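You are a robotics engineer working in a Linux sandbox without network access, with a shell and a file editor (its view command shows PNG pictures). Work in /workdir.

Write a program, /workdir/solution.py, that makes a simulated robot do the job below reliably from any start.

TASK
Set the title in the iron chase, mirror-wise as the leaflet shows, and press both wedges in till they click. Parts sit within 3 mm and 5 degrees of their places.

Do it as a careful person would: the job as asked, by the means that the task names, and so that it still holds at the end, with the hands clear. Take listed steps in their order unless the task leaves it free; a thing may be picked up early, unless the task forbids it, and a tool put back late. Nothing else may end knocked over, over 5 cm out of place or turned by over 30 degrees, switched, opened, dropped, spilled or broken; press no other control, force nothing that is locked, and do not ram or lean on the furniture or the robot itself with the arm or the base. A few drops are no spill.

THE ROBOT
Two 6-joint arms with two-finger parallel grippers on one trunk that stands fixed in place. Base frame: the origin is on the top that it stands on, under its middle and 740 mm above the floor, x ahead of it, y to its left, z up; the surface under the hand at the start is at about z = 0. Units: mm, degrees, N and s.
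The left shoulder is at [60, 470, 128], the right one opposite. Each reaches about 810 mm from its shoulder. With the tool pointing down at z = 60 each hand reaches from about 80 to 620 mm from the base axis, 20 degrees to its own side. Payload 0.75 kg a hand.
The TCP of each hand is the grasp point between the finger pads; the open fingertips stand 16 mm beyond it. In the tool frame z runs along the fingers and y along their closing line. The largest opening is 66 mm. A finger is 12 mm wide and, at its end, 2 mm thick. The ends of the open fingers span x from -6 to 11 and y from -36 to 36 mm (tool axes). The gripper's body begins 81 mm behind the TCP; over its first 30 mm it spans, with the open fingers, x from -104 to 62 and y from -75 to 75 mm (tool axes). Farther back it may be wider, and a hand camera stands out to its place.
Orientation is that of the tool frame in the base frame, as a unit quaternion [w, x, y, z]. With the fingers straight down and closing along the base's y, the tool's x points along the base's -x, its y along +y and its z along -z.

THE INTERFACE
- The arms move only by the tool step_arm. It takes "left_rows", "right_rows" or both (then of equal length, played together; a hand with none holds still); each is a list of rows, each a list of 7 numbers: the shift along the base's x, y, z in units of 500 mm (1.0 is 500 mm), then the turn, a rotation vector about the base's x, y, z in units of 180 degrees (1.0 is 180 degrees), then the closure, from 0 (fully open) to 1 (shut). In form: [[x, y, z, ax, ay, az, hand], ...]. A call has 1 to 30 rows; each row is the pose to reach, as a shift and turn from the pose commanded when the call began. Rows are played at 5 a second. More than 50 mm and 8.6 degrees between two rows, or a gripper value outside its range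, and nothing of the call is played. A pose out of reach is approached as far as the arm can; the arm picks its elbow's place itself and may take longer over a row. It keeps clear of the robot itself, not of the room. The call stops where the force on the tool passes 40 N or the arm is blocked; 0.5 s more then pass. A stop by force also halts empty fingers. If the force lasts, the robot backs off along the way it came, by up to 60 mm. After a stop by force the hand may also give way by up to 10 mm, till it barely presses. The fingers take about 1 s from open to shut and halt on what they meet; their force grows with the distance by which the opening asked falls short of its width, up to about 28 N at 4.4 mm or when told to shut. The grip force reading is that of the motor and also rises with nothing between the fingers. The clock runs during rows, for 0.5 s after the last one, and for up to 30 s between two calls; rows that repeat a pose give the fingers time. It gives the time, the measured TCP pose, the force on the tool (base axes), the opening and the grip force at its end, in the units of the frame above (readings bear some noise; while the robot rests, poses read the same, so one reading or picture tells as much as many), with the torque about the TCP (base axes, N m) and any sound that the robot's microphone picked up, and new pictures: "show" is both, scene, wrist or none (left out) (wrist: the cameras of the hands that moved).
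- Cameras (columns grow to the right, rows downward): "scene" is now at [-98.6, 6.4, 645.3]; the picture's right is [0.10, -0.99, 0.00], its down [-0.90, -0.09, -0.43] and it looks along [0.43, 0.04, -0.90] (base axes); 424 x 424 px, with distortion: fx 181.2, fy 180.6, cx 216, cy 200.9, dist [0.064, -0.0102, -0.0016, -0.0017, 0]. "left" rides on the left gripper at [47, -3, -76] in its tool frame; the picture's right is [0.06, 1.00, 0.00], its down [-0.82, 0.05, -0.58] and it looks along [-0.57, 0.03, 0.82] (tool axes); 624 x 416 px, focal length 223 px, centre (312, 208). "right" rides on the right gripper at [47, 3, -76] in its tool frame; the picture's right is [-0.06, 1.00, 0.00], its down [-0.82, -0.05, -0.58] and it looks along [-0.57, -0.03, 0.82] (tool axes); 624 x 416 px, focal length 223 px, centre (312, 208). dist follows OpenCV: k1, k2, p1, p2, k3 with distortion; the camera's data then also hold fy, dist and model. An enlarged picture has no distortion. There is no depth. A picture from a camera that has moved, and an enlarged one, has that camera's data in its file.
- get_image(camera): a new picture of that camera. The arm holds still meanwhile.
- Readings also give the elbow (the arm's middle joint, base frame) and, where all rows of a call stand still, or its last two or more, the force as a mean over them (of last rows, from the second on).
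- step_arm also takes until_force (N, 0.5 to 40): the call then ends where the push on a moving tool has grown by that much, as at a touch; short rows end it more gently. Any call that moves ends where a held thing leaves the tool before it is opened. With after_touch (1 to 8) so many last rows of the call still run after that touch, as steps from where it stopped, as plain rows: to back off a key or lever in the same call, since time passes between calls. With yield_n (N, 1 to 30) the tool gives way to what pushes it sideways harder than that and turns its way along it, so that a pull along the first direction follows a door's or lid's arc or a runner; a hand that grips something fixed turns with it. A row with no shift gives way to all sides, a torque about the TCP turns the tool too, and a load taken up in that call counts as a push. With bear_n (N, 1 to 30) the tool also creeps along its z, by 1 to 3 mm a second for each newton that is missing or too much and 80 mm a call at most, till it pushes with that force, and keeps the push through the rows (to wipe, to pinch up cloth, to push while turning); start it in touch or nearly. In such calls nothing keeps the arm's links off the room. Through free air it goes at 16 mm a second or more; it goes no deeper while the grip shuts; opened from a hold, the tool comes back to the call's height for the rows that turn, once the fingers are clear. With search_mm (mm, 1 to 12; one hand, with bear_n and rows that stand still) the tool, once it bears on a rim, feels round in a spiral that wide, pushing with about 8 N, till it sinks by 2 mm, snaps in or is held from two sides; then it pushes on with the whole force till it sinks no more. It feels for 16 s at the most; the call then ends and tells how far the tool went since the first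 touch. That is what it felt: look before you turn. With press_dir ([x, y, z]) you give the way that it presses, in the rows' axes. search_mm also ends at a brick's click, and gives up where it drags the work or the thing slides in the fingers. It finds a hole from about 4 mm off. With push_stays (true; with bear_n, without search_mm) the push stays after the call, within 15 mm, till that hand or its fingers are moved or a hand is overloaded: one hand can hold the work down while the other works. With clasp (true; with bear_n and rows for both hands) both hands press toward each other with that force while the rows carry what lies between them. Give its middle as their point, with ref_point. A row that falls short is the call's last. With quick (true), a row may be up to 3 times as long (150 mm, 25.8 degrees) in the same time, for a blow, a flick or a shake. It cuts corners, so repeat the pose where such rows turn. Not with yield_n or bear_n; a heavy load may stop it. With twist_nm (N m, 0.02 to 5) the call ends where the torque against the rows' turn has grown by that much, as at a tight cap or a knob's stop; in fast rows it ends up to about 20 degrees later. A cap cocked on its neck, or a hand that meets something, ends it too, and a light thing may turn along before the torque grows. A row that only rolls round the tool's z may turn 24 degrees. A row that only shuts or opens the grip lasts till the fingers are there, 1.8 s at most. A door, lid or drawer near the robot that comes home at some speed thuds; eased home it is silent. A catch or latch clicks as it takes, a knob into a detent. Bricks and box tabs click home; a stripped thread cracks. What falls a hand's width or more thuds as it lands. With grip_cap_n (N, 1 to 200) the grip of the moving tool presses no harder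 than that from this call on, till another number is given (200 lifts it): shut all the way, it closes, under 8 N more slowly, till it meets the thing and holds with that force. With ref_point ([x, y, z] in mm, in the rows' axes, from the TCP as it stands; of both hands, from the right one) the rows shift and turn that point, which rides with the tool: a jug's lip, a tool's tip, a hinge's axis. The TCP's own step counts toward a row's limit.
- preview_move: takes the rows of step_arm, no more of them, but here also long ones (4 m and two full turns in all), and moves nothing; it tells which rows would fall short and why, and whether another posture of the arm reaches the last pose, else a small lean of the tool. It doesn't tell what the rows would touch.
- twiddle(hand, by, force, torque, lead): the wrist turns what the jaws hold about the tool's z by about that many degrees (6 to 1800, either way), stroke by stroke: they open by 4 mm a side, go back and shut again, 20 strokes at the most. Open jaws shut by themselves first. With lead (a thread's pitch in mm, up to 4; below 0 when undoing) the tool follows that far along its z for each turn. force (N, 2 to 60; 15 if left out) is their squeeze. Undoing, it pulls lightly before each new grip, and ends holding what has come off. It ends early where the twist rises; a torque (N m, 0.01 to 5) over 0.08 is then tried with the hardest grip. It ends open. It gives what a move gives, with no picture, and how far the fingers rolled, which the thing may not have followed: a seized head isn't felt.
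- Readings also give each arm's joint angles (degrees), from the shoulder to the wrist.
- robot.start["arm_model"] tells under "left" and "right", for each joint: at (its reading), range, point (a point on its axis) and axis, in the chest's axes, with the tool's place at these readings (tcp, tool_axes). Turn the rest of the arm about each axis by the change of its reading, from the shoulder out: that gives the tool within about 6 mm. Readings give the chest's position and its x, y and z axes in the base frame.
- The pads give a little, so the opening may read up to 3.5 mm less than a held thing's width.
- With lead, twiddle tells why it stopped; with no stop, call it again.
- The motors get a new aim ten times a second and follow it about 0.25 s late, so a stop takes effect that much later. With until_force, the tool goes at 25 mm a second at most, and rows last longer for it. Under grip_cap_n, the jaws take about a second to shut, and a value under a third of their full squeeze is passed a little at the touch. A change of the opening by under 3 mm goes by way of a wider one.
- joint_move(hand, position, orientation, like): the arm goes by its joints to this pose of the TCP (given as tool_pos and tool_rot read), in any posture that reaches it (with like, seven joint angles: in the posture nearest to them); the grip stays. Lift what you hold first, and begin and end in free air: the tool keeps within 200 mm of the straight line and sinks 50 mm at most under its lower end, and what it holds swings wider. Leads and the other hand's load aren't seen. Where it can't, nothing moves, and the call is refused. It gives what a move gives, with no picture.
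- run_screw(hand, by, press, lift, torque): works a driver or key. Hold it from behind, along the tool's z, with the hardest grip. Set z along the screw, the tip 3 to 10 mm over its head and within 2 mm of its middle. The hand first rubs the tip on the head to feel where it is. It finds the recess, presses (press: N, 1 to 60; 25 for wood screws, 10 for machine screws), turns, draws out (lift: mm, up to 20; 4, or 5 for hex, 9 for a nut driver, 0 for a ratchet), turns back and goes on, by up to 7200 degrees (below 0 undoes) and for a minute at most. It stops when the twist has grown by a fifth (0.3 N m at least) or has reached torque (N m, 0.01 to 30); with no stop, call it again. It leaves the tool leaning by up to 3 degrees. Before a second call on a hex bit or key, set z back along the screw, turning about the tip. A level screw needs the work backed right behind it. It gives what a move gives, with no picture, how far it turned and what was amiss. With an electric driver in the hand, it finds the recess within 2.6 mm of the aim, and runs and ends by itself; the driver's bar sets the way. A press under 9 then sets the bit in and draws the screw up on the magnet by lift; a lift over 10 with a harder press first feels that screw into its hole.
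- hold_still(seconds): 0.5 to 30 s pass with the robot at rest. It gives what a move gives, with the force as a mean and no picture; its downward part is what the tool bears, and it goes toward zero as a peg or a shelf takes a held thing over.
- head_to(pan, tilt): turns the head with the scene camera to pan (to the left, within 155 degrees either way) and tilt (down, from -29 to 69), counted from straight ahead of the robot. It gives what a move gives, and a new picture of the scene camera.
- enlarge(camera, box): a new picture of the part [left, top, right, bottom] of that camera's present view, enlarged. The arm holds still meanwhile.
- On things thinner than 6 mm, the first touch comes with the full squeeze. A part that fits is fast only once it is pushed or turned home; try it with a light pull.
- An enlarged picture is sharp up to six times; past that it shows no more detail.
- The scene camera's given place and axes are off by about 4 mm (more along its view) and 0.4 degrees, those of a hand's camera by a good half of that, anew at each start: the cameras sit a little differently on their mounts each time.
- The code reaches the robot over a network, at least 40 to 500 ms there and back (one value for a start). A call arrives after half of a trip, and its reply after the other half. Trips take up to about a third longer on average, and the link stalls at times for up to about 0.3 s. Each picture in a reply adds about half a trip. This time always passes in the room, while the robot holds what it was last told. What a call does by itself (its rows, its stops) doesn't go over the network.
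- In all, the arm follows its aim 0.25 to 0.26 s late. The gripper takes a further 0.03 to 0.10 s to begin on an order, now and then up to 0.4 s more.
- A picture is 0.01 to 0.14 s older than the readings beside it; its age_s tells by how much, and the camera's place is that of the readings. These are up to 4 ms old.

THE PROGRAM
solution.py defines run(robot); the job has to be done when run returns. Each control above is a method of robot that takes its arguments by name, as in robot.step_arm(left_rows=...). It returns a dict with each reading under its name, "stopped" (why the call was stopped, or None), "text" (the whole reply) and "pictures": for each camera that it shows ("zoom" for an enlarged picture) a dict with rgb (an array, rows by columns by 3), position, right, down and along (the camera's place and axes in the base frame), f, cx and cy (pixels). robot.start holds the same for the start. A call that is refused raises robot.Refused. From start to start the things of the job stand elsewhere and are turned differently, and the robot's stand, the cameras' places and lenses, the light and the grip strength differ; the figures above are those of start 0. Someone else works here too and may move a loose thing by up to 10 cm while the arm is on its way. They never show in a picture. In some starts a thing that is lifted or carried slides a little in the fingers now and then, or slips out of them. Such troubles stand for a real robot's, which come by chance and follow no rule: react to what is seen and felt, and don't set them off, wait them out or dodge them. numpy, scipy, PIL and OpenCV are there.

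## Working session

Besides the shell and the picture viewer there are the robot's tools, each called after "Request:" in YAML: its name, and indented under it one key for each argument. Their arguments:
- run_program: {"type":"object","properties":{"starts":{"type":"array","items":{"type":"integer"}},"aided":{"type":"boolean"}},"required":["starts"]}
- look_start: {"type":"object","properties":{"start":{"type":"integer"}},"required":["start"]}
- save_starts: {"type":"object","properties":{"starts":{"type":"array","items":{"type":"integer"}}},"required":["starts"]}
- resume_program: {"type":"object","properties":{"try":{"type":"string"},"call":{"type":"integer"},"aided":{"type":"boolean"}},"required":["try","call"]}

Start 0 reads:
t: 0.0
left_tool_pos: [348.0, 231.0, 213.3]
left_tool_rot: [-0.008, 0.002, 1.0, 0.006]
left_wrist_force: [0.4, -0.5, -0.5]
left_moment: [-0.03, 0.0, -0.02]
left_grip_width: 66.4
left_grasp_force: 0.0
left_joint angles: [39.7, 3.6, 0.0, 88.5, 0.0, 89.1, 39.4]
left_elbow: [120.7, 419.7, 423.5]
right_tool_pos: [347.9, -51.0, 210.8]
right_tool_rot: [-0.007, -0.004, 1.0, -0.01]
right_wrist_force: [1.3, 0.9, 1.1]
right_moment: [-0.01, 0.02, -0.01]
right_grip_width: 65.8
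right_grasp_force: 0.1
right_joint angles: [55.5, 35.3, 0.0, 40.9, 0.1, 105.2, 55.0]
right_elbow: [187.0, -286.8, 338.2]
chest position: [-0.0, -0.0, 127.9]
chest axes: [[1.0, -0.0002, 0.0], [0.0002, 1.0, 0.0], [0.0, 0.0, 1.0]]
head pan, tilt: [5.9, 64.6]
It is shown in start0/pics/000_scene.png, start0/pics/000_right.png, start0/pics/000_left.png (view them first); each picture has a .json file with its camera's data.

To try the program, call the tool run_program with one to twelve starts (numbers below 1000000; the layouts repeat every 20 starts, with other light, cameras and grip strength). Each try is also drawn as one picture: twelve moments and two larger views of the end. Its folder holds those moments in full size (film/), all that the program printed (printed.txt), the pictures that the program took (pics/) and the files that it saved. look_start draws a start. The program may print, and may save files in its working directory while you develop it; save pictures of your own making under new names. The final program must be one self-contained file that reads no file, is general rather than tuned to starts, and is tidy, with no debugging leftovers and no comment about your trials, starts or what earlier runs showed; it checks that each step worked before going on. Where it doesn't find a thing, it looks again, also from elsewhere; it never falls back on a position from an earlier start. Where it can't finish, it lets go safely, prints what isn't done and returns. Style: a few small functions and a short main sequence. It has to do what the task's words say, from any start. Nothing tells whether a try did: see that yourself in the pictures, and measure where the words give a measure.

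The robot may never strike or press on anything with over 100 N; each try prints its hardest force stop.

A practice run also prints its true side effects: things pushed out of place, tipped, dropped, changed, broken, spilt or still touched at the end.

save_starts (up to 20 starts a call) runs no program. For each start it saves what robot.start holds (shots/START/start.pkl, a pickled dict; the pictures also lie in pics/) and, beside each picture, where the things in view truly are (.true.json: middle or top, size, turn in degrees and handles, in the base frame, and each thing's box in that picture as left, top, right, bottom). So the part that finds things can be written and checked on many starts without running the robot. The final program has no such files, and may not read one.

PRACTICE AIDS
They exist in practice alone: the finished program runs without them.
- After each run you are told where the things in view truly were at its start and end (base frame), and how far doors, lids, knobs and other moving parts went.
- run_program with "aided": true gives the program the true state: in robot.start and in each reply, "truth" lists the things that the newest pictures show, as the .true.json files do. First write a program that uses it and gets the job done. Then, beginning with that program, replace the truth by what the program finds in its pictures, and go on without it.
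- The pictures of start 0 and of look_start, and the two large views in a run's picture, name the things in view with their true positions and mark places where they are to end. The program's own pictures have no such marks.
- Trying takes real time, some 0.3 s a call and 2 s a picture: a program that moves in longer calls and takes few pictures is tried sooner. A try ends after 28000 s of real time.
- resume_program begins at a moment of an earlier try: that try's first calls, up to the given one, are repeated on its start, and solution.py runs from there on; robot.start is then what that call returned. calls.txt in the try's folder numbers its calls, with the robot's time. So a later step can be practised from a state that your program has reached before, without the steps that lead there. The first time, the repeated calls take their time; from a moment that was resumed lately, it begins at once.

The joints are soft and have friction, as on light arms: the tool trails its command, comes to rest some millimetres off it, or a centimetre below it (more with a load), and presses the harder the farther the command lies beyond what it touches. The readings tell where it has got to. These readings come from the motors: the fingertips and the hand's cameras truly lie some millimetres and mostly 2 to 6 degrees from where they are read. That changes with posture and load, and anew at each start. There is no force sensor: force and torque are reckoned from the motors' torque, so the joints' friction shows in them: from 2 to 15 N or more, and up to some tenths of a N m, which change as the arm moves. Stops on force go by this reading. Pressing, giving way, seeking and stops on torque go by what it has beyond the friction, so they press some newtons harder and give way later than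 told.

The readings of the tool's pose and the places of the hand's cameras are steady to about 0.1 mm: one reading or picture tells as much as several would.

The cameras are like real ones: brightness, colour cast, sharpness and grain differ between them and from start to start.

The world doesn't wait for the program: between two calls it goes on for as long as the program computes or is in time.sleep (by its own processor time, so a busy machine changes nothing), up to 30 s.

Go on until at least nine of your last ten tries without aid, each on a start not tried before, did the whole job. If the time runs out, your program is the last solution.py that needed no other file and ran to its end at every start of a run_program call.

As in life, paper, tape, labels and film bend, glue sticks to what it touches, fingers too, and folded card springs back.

```bash
cd /workdir; ls -laR . | head -50; cat start0/pics/*.json; nproc; python3 -V
```

```text
.:
total 16
drwxr-xr-x  4 agent agent 4096 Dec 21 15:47 .
drwxr-xr-x 22 root  root  4096 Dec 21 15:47 ..
drwxr-xr-x  2 agent agent 4096 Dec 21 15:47 pics
drwxr-xr-x  3 agent agent 4096 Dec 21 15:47 start0

./pics:
total 8
drwxr-xr-x 2 agent agent 4096 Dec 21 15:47 .
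drwxr-xr-x 4 agent agent 4096 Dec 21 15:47 ..

./start0:
total 12
drwxr-xr-x 3 agent agent 4096 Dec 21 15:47 .
drwxr-xr-x 4 agent agent 4096 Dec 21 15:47 ..
drwxr-xr-x 2 agent agent 4096 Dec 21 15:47 pics

./start0/pics:
total 932
drwxr-xr-x 2 agent agent   4096 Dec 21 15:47 .
drwxr-xr-x 3 agent agent   4096 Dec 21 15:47 ..
-rw-r--r-- 1 agent agent    193 Jan  1  1970 000_left.json
-rw-r--r-- 1 agent agent 317136 Jan  1  1970 000_left.png
-rw-r--r-- 1 agent agent    196 Jan  1  1970 000_right.json
-rw-r--r-- 1 agent agent 359714 Jan  1  1970 000_right.png
-rw-r--r-- 1 agent agent    272 Jan  1  1970 000_scene.json
-rw-r--r-- 1 agent agent 250941 Jan  1  1970 000_scene.png
{"position": [301.9, 227.4, 289.1], "right": [-0.0558, 0.9983, 0.0126], "down": [0.826, 0.0391, 0.5622], "along": [0.5608, 0.0418, -0.8269], "f": 223.3, "cx": 312.0, "cy": 208.0, "age_s": 0.03}{"position": [301.4, -47.0, 286.8], "right": [0.0526, 0.9984, -0.0208], "down": [0.825, -0.0318, 0.5642], "along": [0.5627, -0.0468, -0.8253], "f": 223.3, "cx": 312.0, "cy": 208.0, "age_s": 0.027}{"position": [-98.6, 6.4, 645.3], "right": [0.1035, -0.9946, 0.0], "down": [-0.8984, -0.0934, -0.4292], "along": [0.4269, 0.0444, -0.9032], "f": 181.2, "cx": 216.0, "cy": 200.9, "fy": 180.6, "dist": [0.064, -0.0102, -0.0016, -0.0017, 0], "model": "radial", "age_s": 0.053}2
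Python 3.13.15
```

View /workdir/start0/pics/000_scene.png

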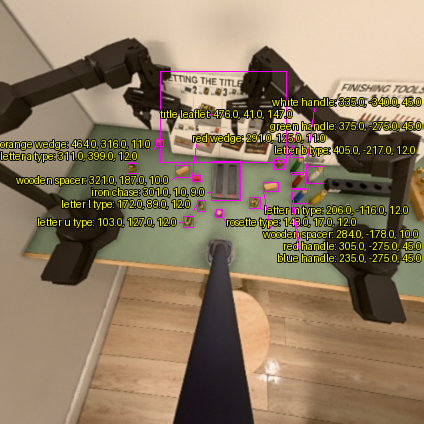

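View /workdir/start0/pics/000_right.png

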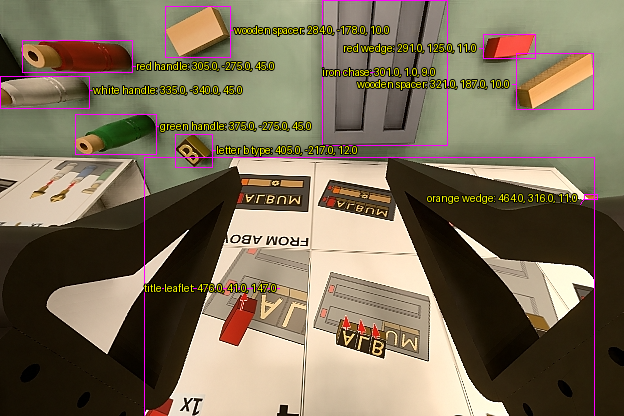

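View /workdir/start0/pics/000_left.png

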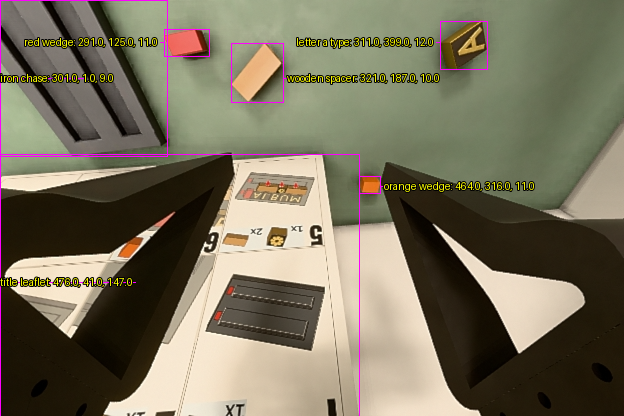

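Request:
save_starts:
  starts: [0,1,2,3,4,5,6,7,8,9,10,11,12,13,14,15,16,17,18,19]

```text
shots/0: start.pkl, pics/000_scene.true.json, pics/000_right.true.json, pics/000_left.true.json
shots/1: start.pkl, pics/000_scene.true.json, pics/000_right.true.json, pics/000_left.true.json
shots/2: start.pkl, pics/000_scene.true.json, pics/000_right.true.json, pics/000_left.true.json
shots/3: start.pkl, pics/000_scene.true.json, pics/000_right.true.json, pics/000_left.true.json
shots/4: start.pkl, pics/000_scene.true.json, pics/000_right.true.json, pics/000_left.true.json
shots/5: start.pkl, pics/000_scene.true.json, pics/000_right.true.json, pics/000_left.true.json
shots/6: start.pkl, pics/000_scene.true.json, pics/000_right.true.json, pics/000_left.true.json
shots/7: start.pkl, pics/000_scene.true.json, pics/000_right.true.json, pics/000_left.true.json
shots/8: start.pkl, pics/000_scene.true.json, pics/000_right.true.json, pics/000_left.true.json
shots/9: start.pkl, pics/000_scene.true.json, pics/000_right.true.json, pics/000_left.true.json
shots/10: start.pkl, pics/000_scene.true.json, pics/000_right.true.json, pics/000_left.true.json
shots/11: start.pkl, pics/000_scene.true.json, pics/000_right.true.json, pics/000_left.true.json
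shots/12: start.pkl, pics/000_scene.true.json, pics/000_right.true.json, pics/000_left.true.json
shots/13: start.pkl, pics/000_scene.true.json, pics/000_right.true.json, pics/000_left.true.json
shots/14: start.pkl, pics/000_scene.true.json, pics/000_right.true.json, pics/000_left.true.json
shots/15: start.pkl, pics/000_scene.true.json, pics/000_right.true.json, pics/000_left.true.json
shots/16: start.pkl, pics/000_scene.true.json, pics/000_right.true.json, pics/000_left.true.json
shots/17: start.pkl, pics/000_scene.true.json, pics/000_right.true.json, pics/000_left.true.json
shots/18: start.pkl, pics/000_scene.true.json, pics/000_right.true.json, pics/000_left.true.json
shots/19: start.pkl, pics/000_scene.true.json, pics/000_right.true.json, pics/000_left.true.json
```

Request:
look_start:
  start: 1

```text
t: 0.0
left_tool_pos: [280.2, 217.1, 296.0]
left_tool_rot: [-0.006, 0.002, 1.0, 0.008]
left_wrist_force: [-0.2, 0.1, -0.2]
left_moment: [-0.04, 0.02, 0.03]
left_grip_width: 65.9
left_grasp_force: 0.1
left_joint angles: [49.0, -2.5, 0.0, 79.9, 0.0, 103.7, 48.8]
left_elbow: [89.9, 435.6, 432.9]
right_tool_pos: [284.1, -42.7, 240.1]
right_tool_rot: [-0.006, -0.004, 1.0, -0.01]
right_wrist_force: [0.9, 0.1, -0.1]
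right_moment: [-0.05, 0.01, -0.02]
right_grip_width: 66.0
right_grasp_force: 0.0
right_joint angles: [62.3, 29.1, 0.0, 45.8, 0.1, 106.5, 61.8]
right_elbow: [152.1, -296.2, 362.9]
chest position: [0.0, -0.1, 128.1]
chest axes: [[1.0, -0.0002, 0.0], [0.0002, 1.0, 0.0], [0.0, 0.0, 1.0]]
head pan, tilt: [2.1, 68.8]
pictures: runs/002_start1/pics/000_scene.png, runs/002_start1/pics/000_right.png, runs/002_start1/pics/000_left.png
```

```bash
cd /workdir; cat shots/0/pics/000_scene.true.json; echo; ls shots/0/pics; python3 -c "
import pickle
d=pickle.load(open('shots/0/start.pkl','rb'))
for k,v in d.items():
    if k=='pictures':
        for c,p in v.items(): print(c,{a:(b if a!='rgb' else b.shape) for a,b in p.items()})
    else: print(k,v)
"
```

```text
{"time_s": 0.0, "things": [{"name": "iron chase", "centre": [301.0, 1.0, 9.0], "size": [176.0, 110.0, 18.0], "yaw": -178.0, "tilt": 0, "foot_top_z": [0.0, 18.0], "box": [211, 161, 240, 200]}, {"name": "letter m type", "centre": [206.0, -116.0, 12.0], "size": [29.0, 30.0, 23.0], "yaw": 74.0, "tilt": 0, "foot_top_z": [0.0, 23.0], "box": [249, 197, 260, 208]}, {"name": "letter u type", "centre": [103.0, 127.0, 12.0], "size": [25.0, 30.0, 23.0], "yaw": -96.0, "tilt": 0, "foot_top_z": [0.0, 23.0], "box": [183, 216, 193, 227]}, {"name": "letter b type", "centre": [405.0, -217.0, 12.0], "size": [23.0, 30.0, 23.0], "yaw": -53.0, "tilt": 0, "foot_top_z": [0.0, 23.0], "box": [274, 159, 284, 169]}, {"name": "letter l type", "centre": [172.0, 89.0, 12.0], "size": [21.0, 30.0, 23.0], "yaw": -72.0, "tilt": 0, "foot_top_z": [0.0, 23.0], "box": [197, 200, 205, 211]}, {"name": "letter a type", "centre": [311.0, 399.0, 12.0], "size": [27.0, 30.0, 23.0], "yaw": -150.0, "tilt": 0, "foot_top_z": [0.0, 23.0], "box": [127, 163, 137, 173]}, {"name":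 "rosette type", "centre": [148.0, 17.0, 12.0], "size": [22.0, 22.0, 23.0], "yaw": -90.0, "tilt": 0, "foot_top_z": [0.0, 23.0], "box": [216, 209, 222, 217]}, {"name": "wooden spacer", "centre": [321.0, 187.0, 10.0], "size": [52.0, 22.0, 20.0], "yaw": -51.0, "tilt": 0, "foot_top_z": [0.0, 20.0], "box": [175, 165, 189, 177]}, {"name": "wooden spacer", "centre": [284.0, -178.0, 10.0], "size": [52.0, 22.0, 20.0], "yaw": -70.0, "tilt": 0, "foot_top_z": [0.0, 20.0], "box": [263, 182, 278, 191]}, {"name": "red wedge", "centre": [291.0, 125.0, 11.0], "size": [16.0, 30.0, 22.0], "yaw": 5.0, "tilt": 0, "foot_top_z": [0.0, 22.0], "box": [192, 175, 200, 181]}, {"name": "orange wedge", "centre": [464.0, 316.0, 11.0], "size": [16.0, 22.0, 22.0], "yaw": 173.0, "tilt": 0, "foot_top_z": [0.0, 22.0], "box": [156, 139, 163, 146]}, {"name": "title leaflet", "centre": [476.0, 41.0, 147.0], "size": [420.0, 121.0, 295.0], "yaw": -90.0, "tilt": 0, "foot_top_z": [0.0, 295.0], "box": [160, 71, 286, 162]}, {"name": "green handle", "centre": [375.0, -275.0, 45.0], "size": [24.0, 24.0, 90.0], "yaw": -90.0, "tilt": 0, "foot_top_z": [0.0, 90.0], "box": [289, 157, 303, 174]}, {"name": "red handle", "centre": [305.0, -275.0, 45.0], "size": [24.0, 24.0, 90.0], "yaw": -90.0, "tilt": 0, "foot_top_z": [0.0, 90.0], "box": [291, 172, 305, 188]}, {"name": "blue handle", "centre": [235.0, -275.0, 45.0], "size": [24.0, 24.0, 90.0], "yaw": -90.0, "tilt": 0, "foot_top_z": [0.0, 90.0], "box": [291, 189, 307, 203]}, {"name": "white handle", "centre": [335.0, -340.0, 45.0], "size": [24.0, 24.0, 90.0], "yaw": -90.0, "tilt": 0, "foot_top_z": [0.0, 90.0], "box": [306, 166, 323, 183]}]}
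000_left.json
000_left.png
000_left.true.json
000_right.json
000_right.png
000_right.true.json
000_scene.json
000_scene.png
000_scene.true.json
stopped None
text t: 0.0
left_tool_pos: [348.0, 231.0, 213.3]
left_tool_rot: [-0.008, 0.002, 1.0, 0.006]
left_wrist_force: [0.4, -0.5, -0.5]
left_moment: [-0.03, 0.0, -0.02]
left_grip_width: 66.4
left_grasp_force: 0.0
left_joint angles: [39.7, 3.6, 0.0, 88.5, 0.0, 89.1, 39.4]
left_elbow: [120.7, 419.7, 423.5]
right_tool_pos: [347.9, -51.0, 210.8]
right_tool_rot: [-0.007, -0.004, 1.0, -0.01]
right_wrist_force: [1.3, 0.9, 1.1]
right_moment: [-0.01, 0.02, -0.01]
right_grip_width: 65.8
right_grasp_force: 0.1
right_joint angles: [55.5, 35.3, 0.0, 40.9, 0.1, 105.2, 55.0]
right_elbow: [187.0, -286.8, 338.2]
chest position: [-0.0, -0.0, 127.9]
chest axes: [[1.0, -0.0002, 0.0], [0.0002, 1.0, 0.0], [0.0, 0.0, 1.0]]
head pan, tilt: [5.9, 64.6]
t 0.0
left_tool_pos [348.0, 231.0, 213.3]
left_tool_rot [-0.008, 0.002, 1.0, 0.006]
left_wrist_force [0.4, -0.5, -0.5]
left_moment [-0.03, 0.0, -0.02]
left_grip_width 66.4
left_grasp_force 0.0
left_joint angles [39.7, 3.6, 0.0, 88.5, 0.0, 89.1, 39.4]
left_elbow [120.7, 419.7, 423.5]
right_tool_pos [347.9, -51.0, 210.8]
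right_tool_rot [-0.007, -0.004, 1.0, -0.01]
right_wrist_force [1.3, 0.9, 1.1]
right_moment [-0.01, 0.02, -0.01]
right_grip_width 65.8
right_grasp_force 0.1
right_joint angles [55.5, 35.3, 0.0, 40.9, 0.1, 105.2, 55.0]
right_elbow [187.0, -286.8, 338.2]
chest position [-0.0, -0.0, 127.9]
chest axes [[1.0, -0.0002, 0.0], [0.0002, 1.0, 0.0], [0.0, 0.0, 1.0]]
head pan, tilt [5.9, 64.6]
scene {'position': array([-98.6,   6.4, 645.3]), 'right': array([ 0.1035, -0.9946,  0.    ]), 'down': array([-0.8984, -0.0934, -0.4292]), 'along': array([ 0.4269,  0.0444, -0.9032]), 'f': 181.2, 'cx': 216.0, 'cy': 200.9, 'fy': 180.6, 'dist': array([ 0.064 , -0.0102, -0.0016, -0.0017,  0.    ]), 'model': 'radial', 'age_s': 0.053, 'rgb': (424, 424, 3)}
right {'position': array([301.4, -47. , 286.8]), 'right': array([ 0.0526,  0.9984, -0.0208]), 'down': array([ 0.825 , -0.0318,  0.5642]), 'along': array([ 0.5627, -0.0468, -0.8253]), 'f': 223.3, 'cx': 312.0, 'cy': 208.0, 'age_s': 0.027, 'rgb': (416, 624, 3)}
left {'position': array([301.9, 227.4, 289.1]), 'right': array([-0.0558,  0.9983,  0.0126]), 'down': array([0.826 , 0.0391, 0.5622]), 'along': array([ 0.5608,  0.0418, -0.8269]), 'f': 223.3, 'cx': 312.0, 'cy': 208.0, 'age_s': 0.03, 'rgb': (416, 624, 3)}
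arm_model {'left': {'at': [39.7, 3.61, 0.0, 88.45, 0.03, 89.11, 39.44], 'range': [[-175.0, 175.0], [-104.0, 70.0], [0.0, 0.0], [2.0, 178.0], [-175.0, 175.0], [-105.0, 126.0], [-175.0, 175.0]], 'point': [[60.0, 470.0, -48.0], [60.0, 470.0, 0.0], [60.0, 470.0, 0.0], [120.3, 420.0, 295.7], [274.0, 292.3, 288.5], [350.9, 228.5, 284.9], [349.3, 229.8, 180.2]], 'axis': [[0.0, 0.0, -1.0], [0.6387, 0.7694, 0.0], [0.0, 0.0, 0.0], [0.6387, 0.7694, 0.0], [-0.7689, 0.6383, 0.036], [0.6387, 0.7695, -0.0005], [0.016, -0.0127, 0.9998]], 'slides': [False, False, False, False, False, False, False], 'tcp': [347.8, 231.0, 85.2], 'tool_axes': [[-0.9999, 0.0035, 0.0153], [0.0037, 0.9999, 0.0126], [-0.0152, 0.0127, -0.9998]]}, 'right': {'at': [55.49, 35.26, 0.0, 40.9, 0.05, 105.22, 55.02], 'range': [[-175.0, 175.0], [-104.0, 70.0], [0.0, 0.0], [2.0, 178.0], [-175.0, 175.0], [-105.0, 126.0], [-175.0, 175.0]], 'point': [[60.0, -470.0, -48.0], [60.0, -470.0, 0.0], [60.0, -470.0, 0.0], [185.7, -287.2, 210.6], [295.7, -127.2, 258.5], [350.7, -47.2, 282.4], [349.2, -49.2, 177.7]], 'axis': [[0.0, 0.0, 1.0], [-0.824, 0.5666, 0.0], [0.0, 0.0, 0.0], [-0.824, 0.5666, 0.0], [0.5501, 0.8001, 0.2393], [-0.8241, 0.5664, 0.0009], [-0.0143, -0.0192, -0.9997]], 'slides': [False, False, False, False, False, False, False], 'tcp': [347.9, -51.1, 82.7], 'tool_axes': [[-0.9999, -0.0075, 0.0136], [-0.0078, 0.9998, -0.0191], [-0.0135, -0.0192, -0.9997]]}}
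```

View /workdir/runs/002_start1/pics/000_scene.png

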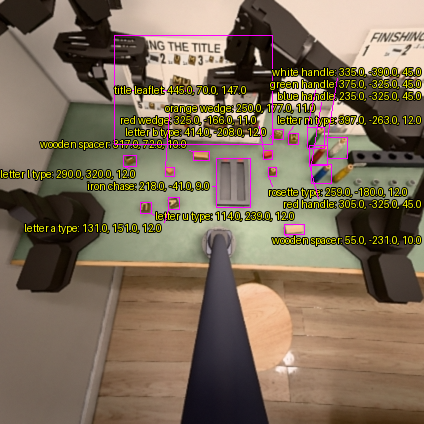

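```bash
cd /workdir; python3 -c "
import json,pickle
for s in range(20):
    d=json.load(open(f'shots/{s}/pics/000_scene.true.json'))
    st=pickle.load(open(f'shots/{s}/start.pkl','rb'))
    print('---',s,st['left_tool_pos'],st['right_tool_pos'],st['head pan, tilt'],st['pictures']['scene']['position'],st['pictures']['scene']['f'],st['arm_model']['left']['point'][0],st['chest position'])
    print('; '.join(f\"{t['name'].replace('letter ','').replace(' type','')} {t['centre'][0]:.0f},{t['centre'][1]:.0f} y{t['yaw']:.0f} {'x'.join(str(int(v)) for v in t['size'])}\" + (f' tilt{t[\"tilt\"]}' if t['tilt'] else '') for t in d['things']))
"
python3 -c "
from PIL import Image
W=Image.new('RGB',(424*5,424*4))
for s in range(20):
    W.paste(Image.open(f'/workdir/shots/{s}/pics/000_scene.png'),(424*(s%5),424*(s//5)))
W.save('/workdir/pics/all_scene.png')"
```

```text
--- 0 [348.0, 231.0, 213.3] [347.9, -51.0, 210.8] [5.9, 64.6] [-98.6   6.4 645.3] 181.2 [60.0, 470.0, -48.0] [-0.0, -0.0, 127.9]
iron chase 301,1 y-178 176x110x18; m 206,-116 y74 29x30x23; u 103,127 y-96 25x30x23; b 405,-217 y-53 23x30x23; l 172,89 y-72 21x30x23; a 311,399 y-150 27x30x23; rosette 148,17 y-90 22x22x23; wooden spacer 321,187 y-51 52x22x20; wooden spacer 284,-178 y-70 52x22x20; red wedge 291,125 y5 16x30x22; orange wedge 464,316 y173 16x22x22; title leaflet 476,41 y-90 420x121x295; green handle 375,-275 y-90 24x24x90; red handle 305,-275 y-90 24x24x90; blue handle 235,-275 y-90 24x24x90; white handle 335,-340 y-90 24x24x90
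--- 1 [280.2, 217.1, 296.0] [284.1, -42.7, 240.1] [2.1, 68.8] [-103.6    2.   641. ] 206.5 [60.0, 470.0, -48.0] [0.0, -0.1, 128.1]
iron chase 218,-41 y1 176x110x18; m 397,-263 y84 29x30x23; u 114,239 y91 25x30x23; b 414,-208 y-17 23x30x23; l 290,320 y-150 21x30x23; a 131,151 y-157 27x30x23; rosette 259,-180 y-176 22x22x23; wooden spacer 317,72 y86 52x22x20; wooden spacer 55,-231 y-82 52x22x20; red wedge 325,-166 y-162 16x30x22; orange wedge 250,177 y132 16x22x22; title leaflet 445,70 y-91 420x121x295; red handle 305,-325 y-90 24x24x90; blue handle 235,-325 y-90 24x24x90; green handle 375,-325 y-90 24x24x90; white handle 335,-390 y-90 24x24x90
--- 2 [276.5, 222.1, 303.8] [344.5, -68.5, 211.0] [9.1, 65.3] [-99.9   9.7 644.6] 168.9 [60.0, 470.0, -48.0] [0.1, -0.0, 127.9]
iron chase 232,26 y-145 176x110x18; m 151,-213 y-4 29x30x23; u 218,200 y114 25x30x23; b 380,132 y-20 23x30x23; l 286,169 y37 21x30x23; a 380,-8 y104 27x30x23; rosette 299,-202 y-41 22x22x23; wooden spacer 247,337 y-44 52x22x20; wooden spacer 278,-131 y-51 52x22x20; red wedge 337,-102 y-59 16x30x22; orange wedge 308,269 y102 16x22x22; title leaflet 482,0 y-90 420x121x295; green handle 375,-325 y-90 24x24x90; red handle 305,-325 y-90 24x24x90; blue handle 235,-325 y-90 24x24x90; white handle 335,-390 y-90 24x24x90
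--- 3 [361.2, 210.0, 212.7] [339.6, -89.1, 212.3] [1.6, 67.2] [-101.6    1.7  642.6] 179.1 [60.0, 470.0, -48.0] [0.3, 0.1, 128.0]
iron chase 311,13 y96 176x110x18; m 132,-142 y107 29x30x23; u 266,266 y156 25x30x23; b 130,-278 y-94 23x30x23; l 46,209 y-103 21x30x23; a 174,-38 y-105 27x30x23; rosette 375,-279 y61 22x22x23; wooden spacer 246,202 y-134 52x22x20; wooden spacer 212,-144 y-43 52x22x20; red wedge 78,-213 y147 16x30x22; orange wedge 223,98 y-179 16x22x22; title leaflet 488,26 y-90 420x121x295; red handle 305,-325 y-90 24x24x90; green handle 375,-325 y-90 24x24x90; blue handle 235,-325 y-90 24x24x90; white handle 335,-390 y-90 24x24x90
--- 4 [331.7, 123.4, 257.4] [311.4, -167.1, 255.6] [-8.1, 63.5] [-97.6  -8.9 646.5] 189.5 [60.0, 470.0, -48.0] [0.0, 0.1, 127.9]
iron chase 190,-28 y129 176x110x18; m 34,-178 y163 29x30x23; u 215,139 y109 25x30x23; b 337,-150 y-42 23x30x23; l 301,205 y-120 21x30x23; a 151,196 y-136 27x30x23; rosette 300,-264 y-27 22x22x23; wooden spacer 351,10 y39 52x22x20; wooden spacer 133,-232 y-165 52x22x20; red wedge 350,-68 y-48 16x30x22; orange wedge 357,121 y51 16x22x22; title leaflet 476,5 y-90 420x121x295; red handle 305,-325 y-90 24x24x90; green handle 375,-325 y-90 24x24x90; blue handle 235,-325 y-90 24x24x90; white handle 335,-390 y-90 24x24x90
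--- 5 [357.8, 215.8, 213.4] [340.6, -85.7, 211.4] [7.7, 67.5] [-102.5    7.8  642.3] 160.9 [60.0, 470.0, -48.0] [0.0, 0.0, 128.0]
iron chase 308,-10 y-90 176x110x18; m 288,-251 y-78 29x30x23; u 349,189 y176 25x30x23; b 185,-241 y-99 23x30x23; l 335,341 y15 21x30x23; a 260,142 y-71 27x30x23; rosette 280,-173 y-24 22x22x23; wooden spacer 251,302 y-17 52x22x20; wooden spacer 130,-96 y-51 52x22x20; red wedge 351,-158 y-43 16x30x22; orange wedge 219,-27 y-60 16x22x22; title leaflet 482,0 y-90 420x121x295; red handle 305,-325 y-90 24x24x90; green handle 375,-325 y-90 24x24x90; blue handle 235,-325 y-90 24x24x90; white handle 335,-390 y-90 24x24x90
--- 6 [333.2, 116.2, 236.4] [322.0, -142.0, 211.5] [4.4, 68.0] [-102.8    4.4  641.8] 208.3 [60.0, 470.0, -48.0] [-0.2, 0.1, 127.9]
iron chase 295,0 y-90 176x110x18; m 167,14 y-156 29x30x23; u 471,328 y-33 25x30x23; b 334,-269 y-121 23x30x23; l 379,-73 y-164 21x30x23; a 344,136 y-86 27x30x23; rosette 278,-160 y145 22x22x23; wooden spacer 230,179 y82 52x22x20; wooden spacer 55,-218 y-45 52x22x20; red wedge 130,90 y-12 16x30x22; orange wedge 62,81 y-41 16x22x22; title leaflet 482,0 y-90 420x121x295; red handle 305,-325 y-90 24x24x90; green handle 375,-325 y-90 24x24x90; blue handle 235,-325 y-90 24x24x90; white handle 335,-390 y-90 24x24x90
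--- 7 [310.4, 485.9, 240.2] [394.6, -469.5, 202.0] [6.0, 68.2] [-103.2    6.   641.6] 166.9 [60.0, 470.0, -48.0] [-0.0, 0.1, 128.0]
iron chase 288,99 y-93 176x110x18; m 321,-125 y-18 29x30x23; u 322,324 y169 25x30x23; b 176,180 y-27 23x30x23; l 313,392 y-62 21x30x23; a 330,-30 y-24 27x30x23; rosette 161,-35 y-6 22x22x23; wooden spacer 239,277 y119 52x22x20; wooden spacer 58,-89 y-59 52x22x20; red wedge 389,98 y-121 16x30x22; orange wedge 307,247 y-21 16x22x22; tool leaflet 482,-470 y-90 420x121x295; iron tool stand 310,-470 y-90 250x48x34; white handle 335,-290 y-90 24x24x90; star head 343,-670 y-90 27x26x51; ferrule 225,-470 y-90 20x19x14
--- 8 [303.8, 325.9, 323.0] [286.8, 0.3, 210.3] [14.2, 68.8] [-105.4   13.8  641. ] 202.4 [60.0, 470.0, -48.0] [0.2, 0.1, 128.1]
iron chase 121,118 y98 176x110x18; m 356,7 y147 29x30x23; u 210,-14 y-105 25x30x23; b 380,197 y62 23x30x23; l 361,317 y-41 21x30x23; a 258,351 y-38 27x30x23; rosette 101,-155 y21 22x22x23; wooden spacer 377,126 y-147 52x22x20; wooden spacer 270,103 y24 52x22x20; red wedge 310,-40 y-100 16x30x22; orange wedge 242,177 y-136 16x22x22; title leaflet 487,92 y-90 420x121x295; red handle 305,-225 y-90 24x24x90; blue handle 235,-225 y-90 24x24x90; green handle 375,-225 y-90 24x24x90; white handle 335,-290 y-90 24x24x90
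--- 9 [309.1, 326.3, 308.8] [286.2, -14.8, 210.7] [12.5, 54.8] [-88.6  15.8 656.9] 159.1 [60.0, 470.0, -48.0] [0.3, -0.0, 128.1]
iron chase 263,34 y161 176x110x18; m 449,-307 y-68 29x30x23; u 380,173 y174 25x30x23; b 319,-121 y22 23x30x23; l 160,197 y15 21x30x23; a 381,248 y-171 27x30x23; rosette 364,-183 y57 22x22x23; wooden spacer 288,227 y108 52x22x20; wooden spacer 76,-14 y-85 52x22x20; red wedge 223,-91 y48 16x30x22; orange wedge 131,321 y-137 16x22x22; title leaflet 482,-29 y-90 420x121x295; red handle 305,-325 y-90 24x24x90; blue handle 235,-325 y-90 24x24x90; green handle 375,-325 y-90 24x24x90; yellow handle 235,-390 y-90 24x24x90
--- 10 [361.4, 209.8, 212.5] [339.6, -89.5, 211.5] [9.8, 68.8] [-104.5    9.6  641. ] 170.5 [60.0, 470.0, -48.0] [0.0, -0.0, 128.0]
iron chase 228,22 y-172 176x110x18; m 90,82 y-105 29x30x23; u 264,134 y-162 25x30x23; b 203,163 y-180 23x30x23; l 121,230 y103 21x30x23; a 103,-141 y-19 27x30x23; rosette 204,-132 y157 22x22x23; wooden spacer 159,341 y164 52x22x20; wooden spacer 288,-189 y81 52x22x20; red wedge 118,-217 y-121 16x30x22; orange wedge 241,196 y-12 16x22x22; title leaflet 416,28 y-94 420x121x295; green handle 325,-275 y-90 24x24x90; red handle 255,-275 y-90 24x24x90; blue handle 185,-275 y-90 24x24x90; white handle 285,-340 y-90 24x24x90
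--- 11 [312.2, 334.8, 244.6] [394.9, -470.3, 202.3] [14.8, 55.1] [-89.7  18.6 656.5] 219.6 [60.0, 470.0, -48.0] [0.1, -0.0, 128.1]
iron chase 307,164 y-71 176x110x18; m 289,-4 y128 29x30x23; u 358,322 y-148 25x30x23; b 203,-107 y91 23x30x23; l 174,185 y173 21x30x23; a 234,308 y164 27x30x23; rosette 309,-169 y25 22x22x23; wooden spacer 258,360 y-177 52x22x20; wooden spacer 155,-22 y-169 52x22x20; red wedge 140,67 y-131 16x30x22; orange wedge 211,30 y-15 16x22x22; tool leaflet 483,-520 y-90 420x121x295; iron tool stand 310,-520 y-90 250x48x34; white handle 335,-340 y-90 24x24x90; green handle 375,-275 y-90 24x24x90; ferrule 225,-465 y-90 20x19x14
--- 12 [294.6, 196.9, 300.0] [347.1, -54.8, 209.7] [1.7, 58.4] [-91.    2.1 652.4] 187.4 [60.0, 470.0, -48.0] [-0.1, -0.1, 128.0]
iron chase 321,-2 y-89 176x110x18; m 199,-91 y-94 29x30x23; u 492,271 y130 25x30x23; b 270,-121 y-87 23x30x23; l 189,131 y-44 21x30x23; a 364,179 y145 27x30x23; rosette 164,-210 y-52 22x22x23; wooden spacer 252,276 y114 52x22x20; wooden spacer 166,19 y-82 52x22x20; red wedge 276,-230 y-31 16x30x22; orange wedge 352,241 y55 16x22x22; title leaflet 469,-34 y-92 420x121x295; green handle 375,-325 y-90 24x24x90; red handle 305,-325 y-90 24x24x90; blue handle 235,-325 y-90 24x24x90; white handle 335,-390 y-90 24x24x90
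--- 13 [304.6, 181.4, 293.8] [338.5, -93.2, 211.2] [-1.4, 67.1] [-100.5   -1.5  640.5] 197.5 [60.0, 470.0, -48.0] [0.0, 0.0, 127.9]
iron chase 251,-78 y91 176x110x18; m 313,-229 y73 29x30x23; u 463,297 y28 25x30x23; b 249,86 y96 23x30x23; l 139,55 y-155 21x30x23; a 372,107 y83 27x30x23; rosette 147,-120 y-11 22x22x23; wooden spacer 290,294 y-103 52x22x20; wooden spacer 352,-162 y-90 52x22x20; red wedge 95,-62 y126 16x30x22; orange wedge 203,253 y51 16x22x22; title leaflet 482,0 y-90 420x121x295; green handle 375,-325 y-90 24x24x90; red handle 305,-325 y-90 24x24x90; blue handle 235,-325 y-90 24x24x90; white handle 335,-390 y-90 24x24x90
--- 14 [301.3, 186.0, 284.0] [338.3, -93.7, 211.7] [3.1, 64.5] [-98.3   3.4 645.4] 208.0 [60.0, 470.0, -48.0] [-0.0, 0.2, 127.9]
iron chase 320,7 y-100 176x110x18; m 286,-173 y154 29x30x23; u 294,264 y-174 25x30x23; b 112,-154 y-147 23x30x23; l 244,243 y-102 21x30x23; a 120,156 y-153 27x30x23; rosette 350,-278 y-33 22x22x23; wooden spacer 167,93 y-169 52x22x20; wooden spacer 113,-27 y143 52x22x20; red wedge 201,-174 y-134 16x30x22; orange wedge 358,136 y-107 16x22x22; title leaflet 481,-7 y-90 420x121x295; red handle 305,-325 y-90 24x24x90; green handle 375,-325 y-90 24x24x90; blue handle 235,-325 y-90 24x24x90; white handle 335,-390 y-90 24x24x90
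--- 15 [293.8, 197.8, 271.7] [337.3, -98.3, 210.5] [4.7, 59.6] [-90.3   5.8 647.2] 161.2 [60.0, 470.0, -48.0] [-0.1, -0.2, 128.2]
iron chase 295,126 y-93 176x110x18; m 166,-230 y77 29x30x23; u 333,-19 y-132 25x30x23; b 115,236 y95 23x30x23; l 128,102 y-135 21x30x23; a 276,288 y164 27x30x23; rosette 325,-173 y-156 22x22x23; wooden spacer 338,438 y-136 52x22x20; wooden spacer 179,-8 y-21 52x22x20; red wedge 299,-70 y-87 16x30x22; orange wedge 382,54 y-25 16x22x22; red handle 305,-225 y-90 24x24x90; green handle 375,-225 y-90 24x24x90; blue handle 235,-225 y-90 24x24x90; white handle 335,-290 y-90 24x24x90; title leaflet 482,100 y-90 420x121x295
--- 16 [340.7, 242.2, 234.4] [287.5, -2.9, 210.2] [5.1, 68.8] [-103.9    5.   641. ] 206.2 [60.0, 470.0, -48.0] [-0.0, -0.1, 128.2]
iron chase 247,-13 y75 176x110x18; m 62,-90 y90 29x30x23; u 121,341 y-178 25x30x23; b 86,46 y-92 23x30x23; l 155,221 y133 21x30x23; a 267,368 y132 27x30x23; rosette 15,-180 y112 22x22x23; wooden spacer 300,226 y27 52x22x20; wooden spacer 209,-217 y-143 52x22x20; red wedge 259,-159 y74 16x30x22; orange wedge 221,244 y67 16x22x22; title leaflet 425,43 y-90 420x121x295; red handle 255,-275 y-90 24x24x90; green handle 325,-275 y-90 24x24x90; blue handle 185,-275 y-90 24x24x90; white handle 285,-340 y-90 24x24x90
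--- 17 [342.9, 81.8, 210.8] [355.3, -219.0, 212.0] [3.7, 68.8] [-103.7    3.7  641. ] 162.9 [60.0, 470.0, -48.0] [0.1, 0.1, 128.1]
iron chase 286,-25 y-84 176x110x18; m 215,-219 y-12 29x30x23; u 187,-75 y-118 25x30x23; b 140,-201 y-153 23x30x23; l 78,259 y161 21x30x23; a 306,151 y-114 27x30x23; rosette 99,-305 y114 22x22x23; wooden spacer 218,181 y-179 52x22x20; wooden spacer 336,-212 y34 52x22x20; red wedge 211,-169 y102 16x30x22; orange wedge 128,31 y126 16x22x22; title leaflet 459,44 y-83 420x121x295; green handle 375,-325 y-90 24x24x90; red handle 305,-325 y-90 24x24x90; blue handle 235,-325 y-90 24x24x90; white handle 335,-390 y-90 24x24x90
--- 18 [330.6, 257.3, 272.1] [278.4, -68.1, 240.9] [2.8, 58.3] [-90.9   3.4 652.4] 204.6 [60.0, 470.0, -48.0] [0.0, 0.1, 128.0]
iron chase 241,-23 y-2 176x110x18; m 347,-121 y-114 29x30x23; u 402,334 y-163 25x30x23; b 68,-128 y73 23x30x23; l 467,265 y-92 21x30x23; a 159,265 y171 27x30x23; rosette 251,-177 y72 22x22x23; wooden spacer 159,179 y64 52x22x20; wooden spacer 211,-221 y-179 52x22x20; red wedge 281,87 y7 16x30x22; orange wedge 252,292 y-132 16x22x22; title leaflet 470,5 y-89 420x121x295; red handle 305,-325 y-90 24x24x90; blue handle 235,-325 y-90 24x24x90; green handle 375,-325 y-90 24x24x90; yellow handle 235,-390 y-90 24x24x90
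--- 19 [320.8, 270.1, 303.3] [286.0, -7.9, 209.6] [15.5, 68.7] [-105.6   15.1  641.1] 208.6 [60.0, 470.0, -48.0] [-0.0, 0.1, 128.0]
iron chase 333,90 y-89 176x110x18; m 197,100 y-127 29x30x23; u 92,261 y-6 25x30x23; b 307,-93 y56 23x30x23; l 239,224 y156 21x30x23; a 143,206 y171 27x30x23; rosette 475,-180 y95 22x22x23; wooden spacer 312,386 y-162 52x22x20; wooden spacer 153,-66 y-145 52x22x20; red wedge 354,-148 y-122 16x30x22; orange wedge 312,245 y-100 16x22x22; title leaflet 482,100 y-90 420x121x295; red handle 305,-225 y-90 24x24x90; blue handle 235,-225 y-90 24x24x90; green handle 375,-225 y-90 24x24x90; yellow handle 235,-290 y-90 24x24x90
```

View /workdir/pics/all_scene.png

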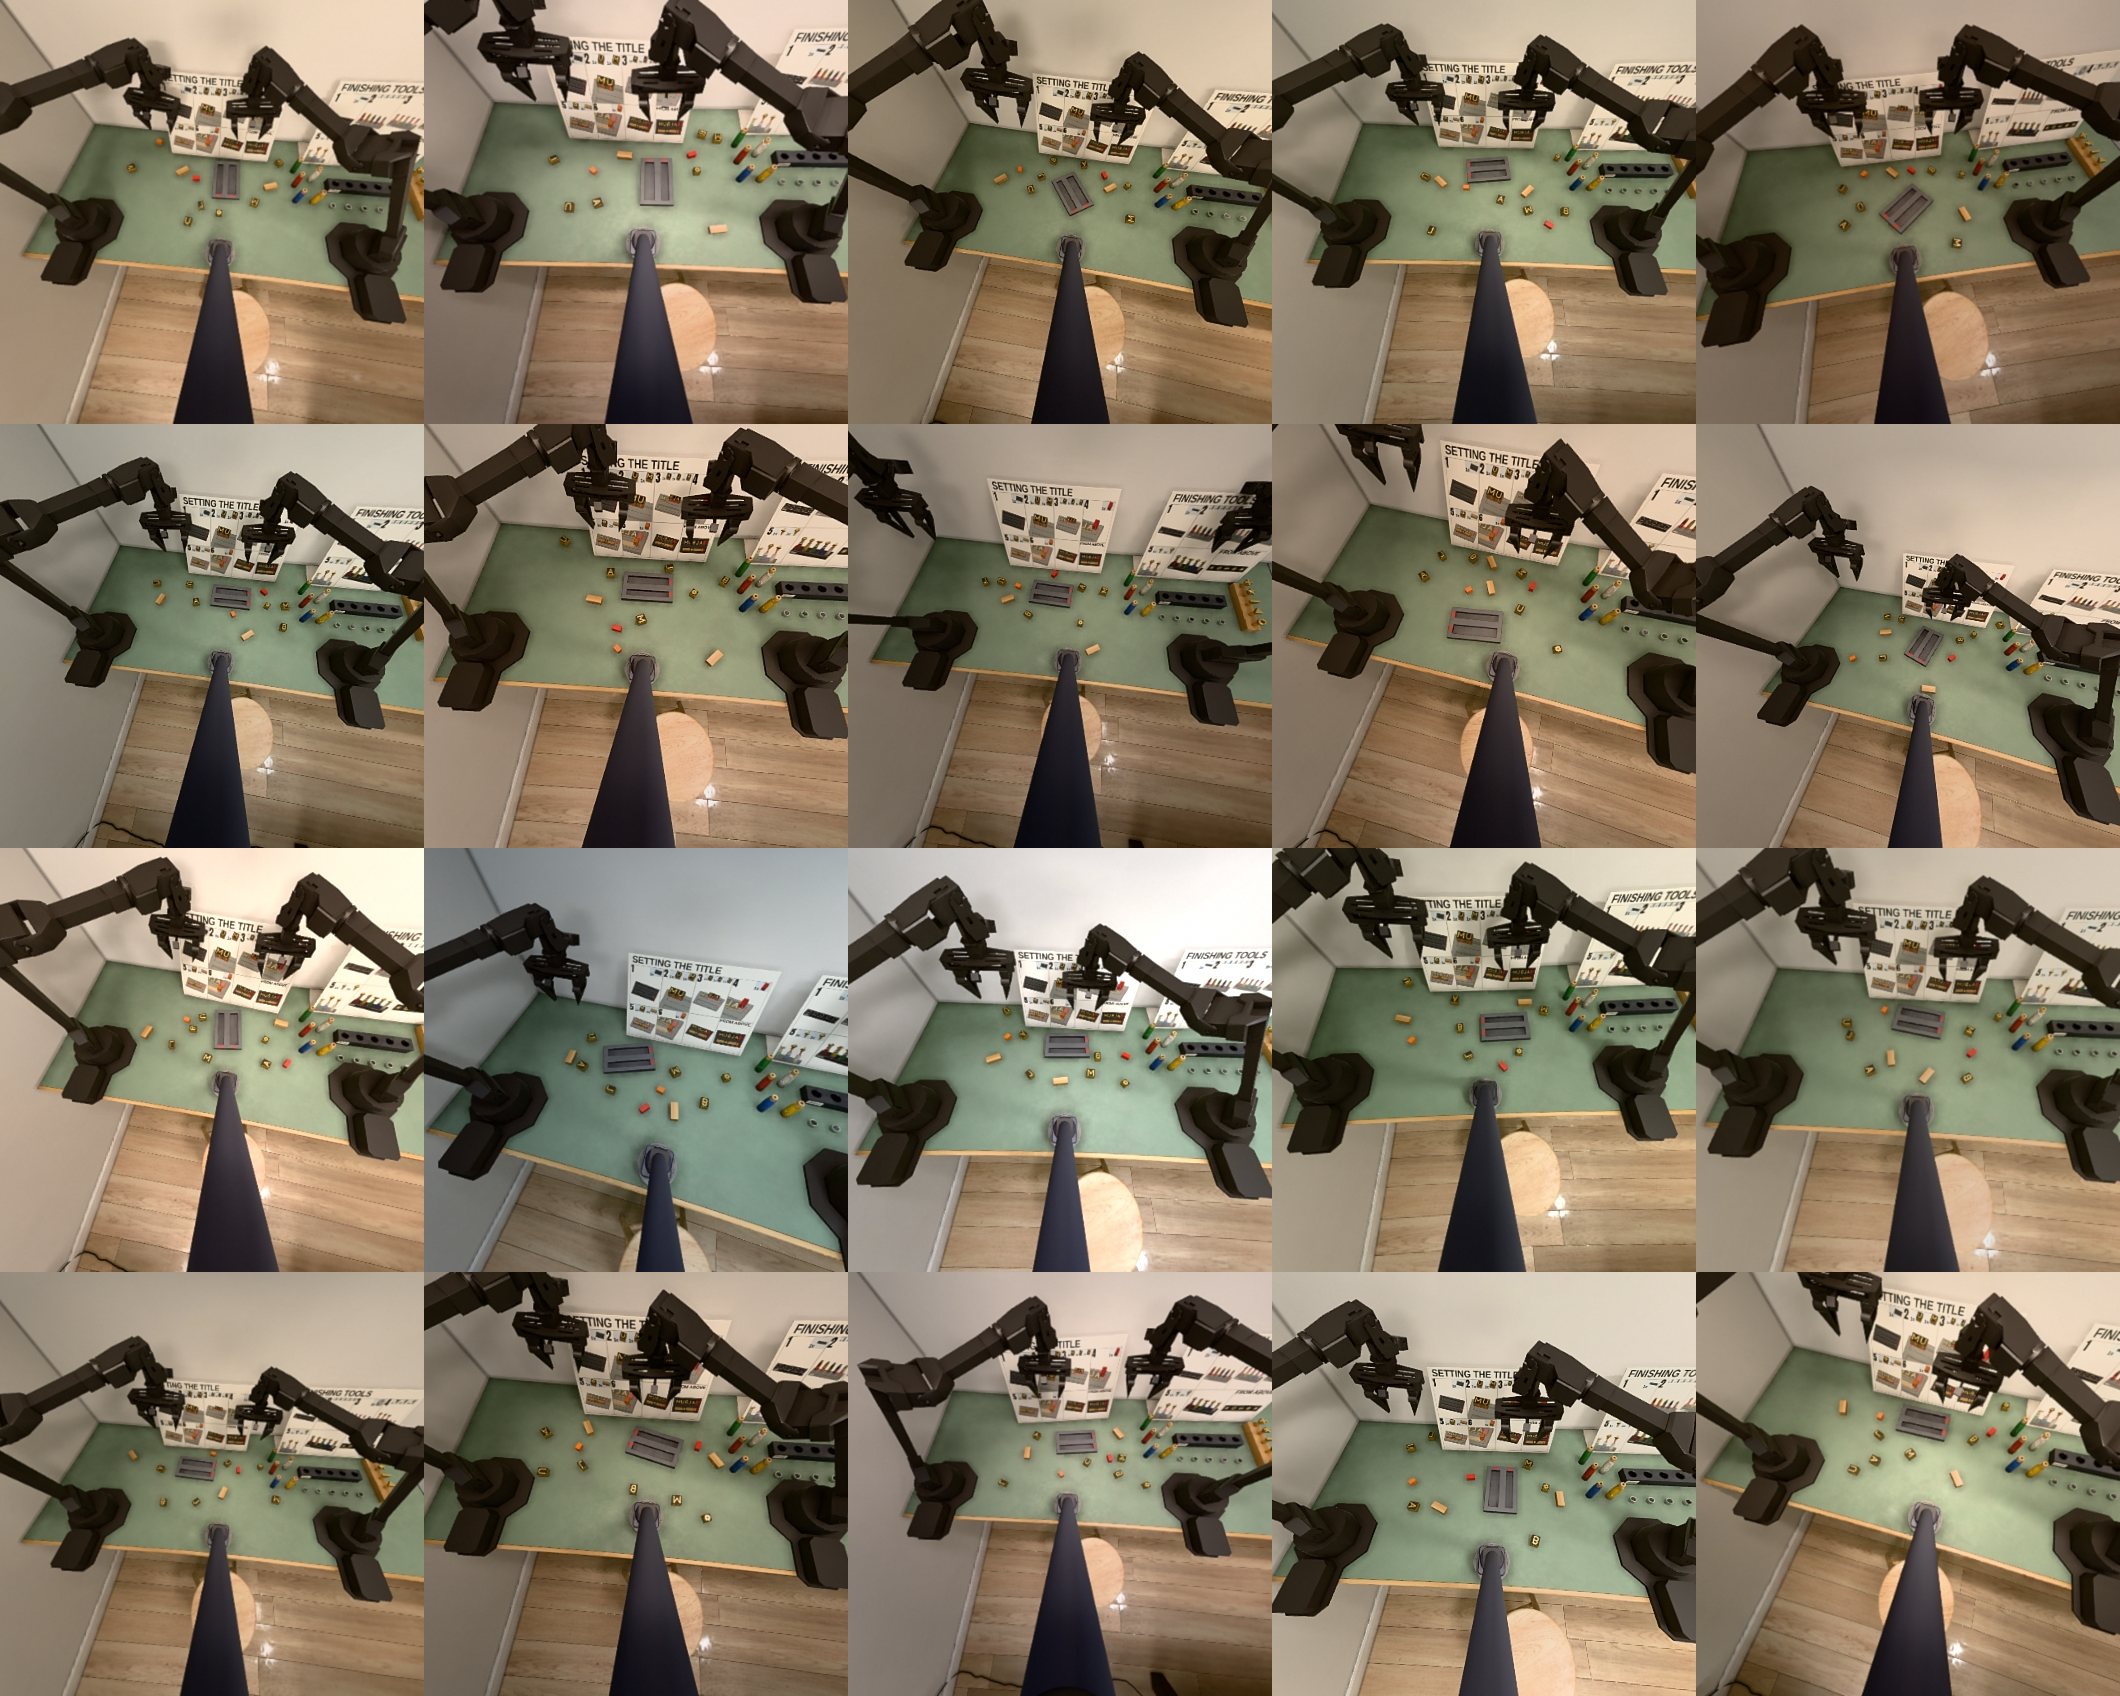

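```bash
cd /workdir; cat > solution.py <<'E'
import numpy as np, cv2
from PIL import Image
def run(robot):
    r=robot.head_to(pan=10,tilt=45)
    print(r['text'])
    p=r['pictures']['scene']
    print({k:v for k,v in p.items() if k!='rgb'})
    def proj(X):
        d=np.array(X)-p['position']
        c=np.array([d@p['right'],d@p['down'],d@p['along']])
        return p['cx']+p['f']*c[0]/c[2],p['cy']+p['f']*c[1]/c[2]
    for n,X,h in [('a',(500,205,220),32),('b',(500,-5,220),32),('c',(450,205,80),30),('d',(450,-5,80),30),('e',(288,99,10),26)]:
        u,v=proj(X)
        z=robot.enlarge(camera='scene',box=[int(u-h),int(v-h),int(u+h),int(v+h)])
        q=z['pictures']['zoom']
        print(n,q['rgb'].shape,{k:v for k,v in q.items() if k!='rgb'},z.keys())
        Image.fromarray(q['rgb']).save(f'z_{n}.png')
    z=robot.enlarge(camera='left',box=[212,100,412,300])
    q=z['pictures']['zoom']
    print(q['rgb'].shape,{k:v for k,v in q.items() if k!='rgb'},z['text'])
    z=robot.enlarge(camera='left',box=[0,0,624,416])
    q=z['pictures']['zoom']
    print(q['rgb'].shape,{k:v for k,v in q.items() if k!='rgb'},z['text'])
    z=robot.enlarge(camera='scene',box=[0,100,424,300])
    q=z['pictures']['zoom']
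    print(q['rgb'].shape,{k:v for k,v in q.items() if k!='rgb'},z['text'])
    z=robot.get_image(camera='left'); print(z['text'])
    print([a for a in dir(robot) if not a.startswith('_')])
E
```

```text
(no output)
```

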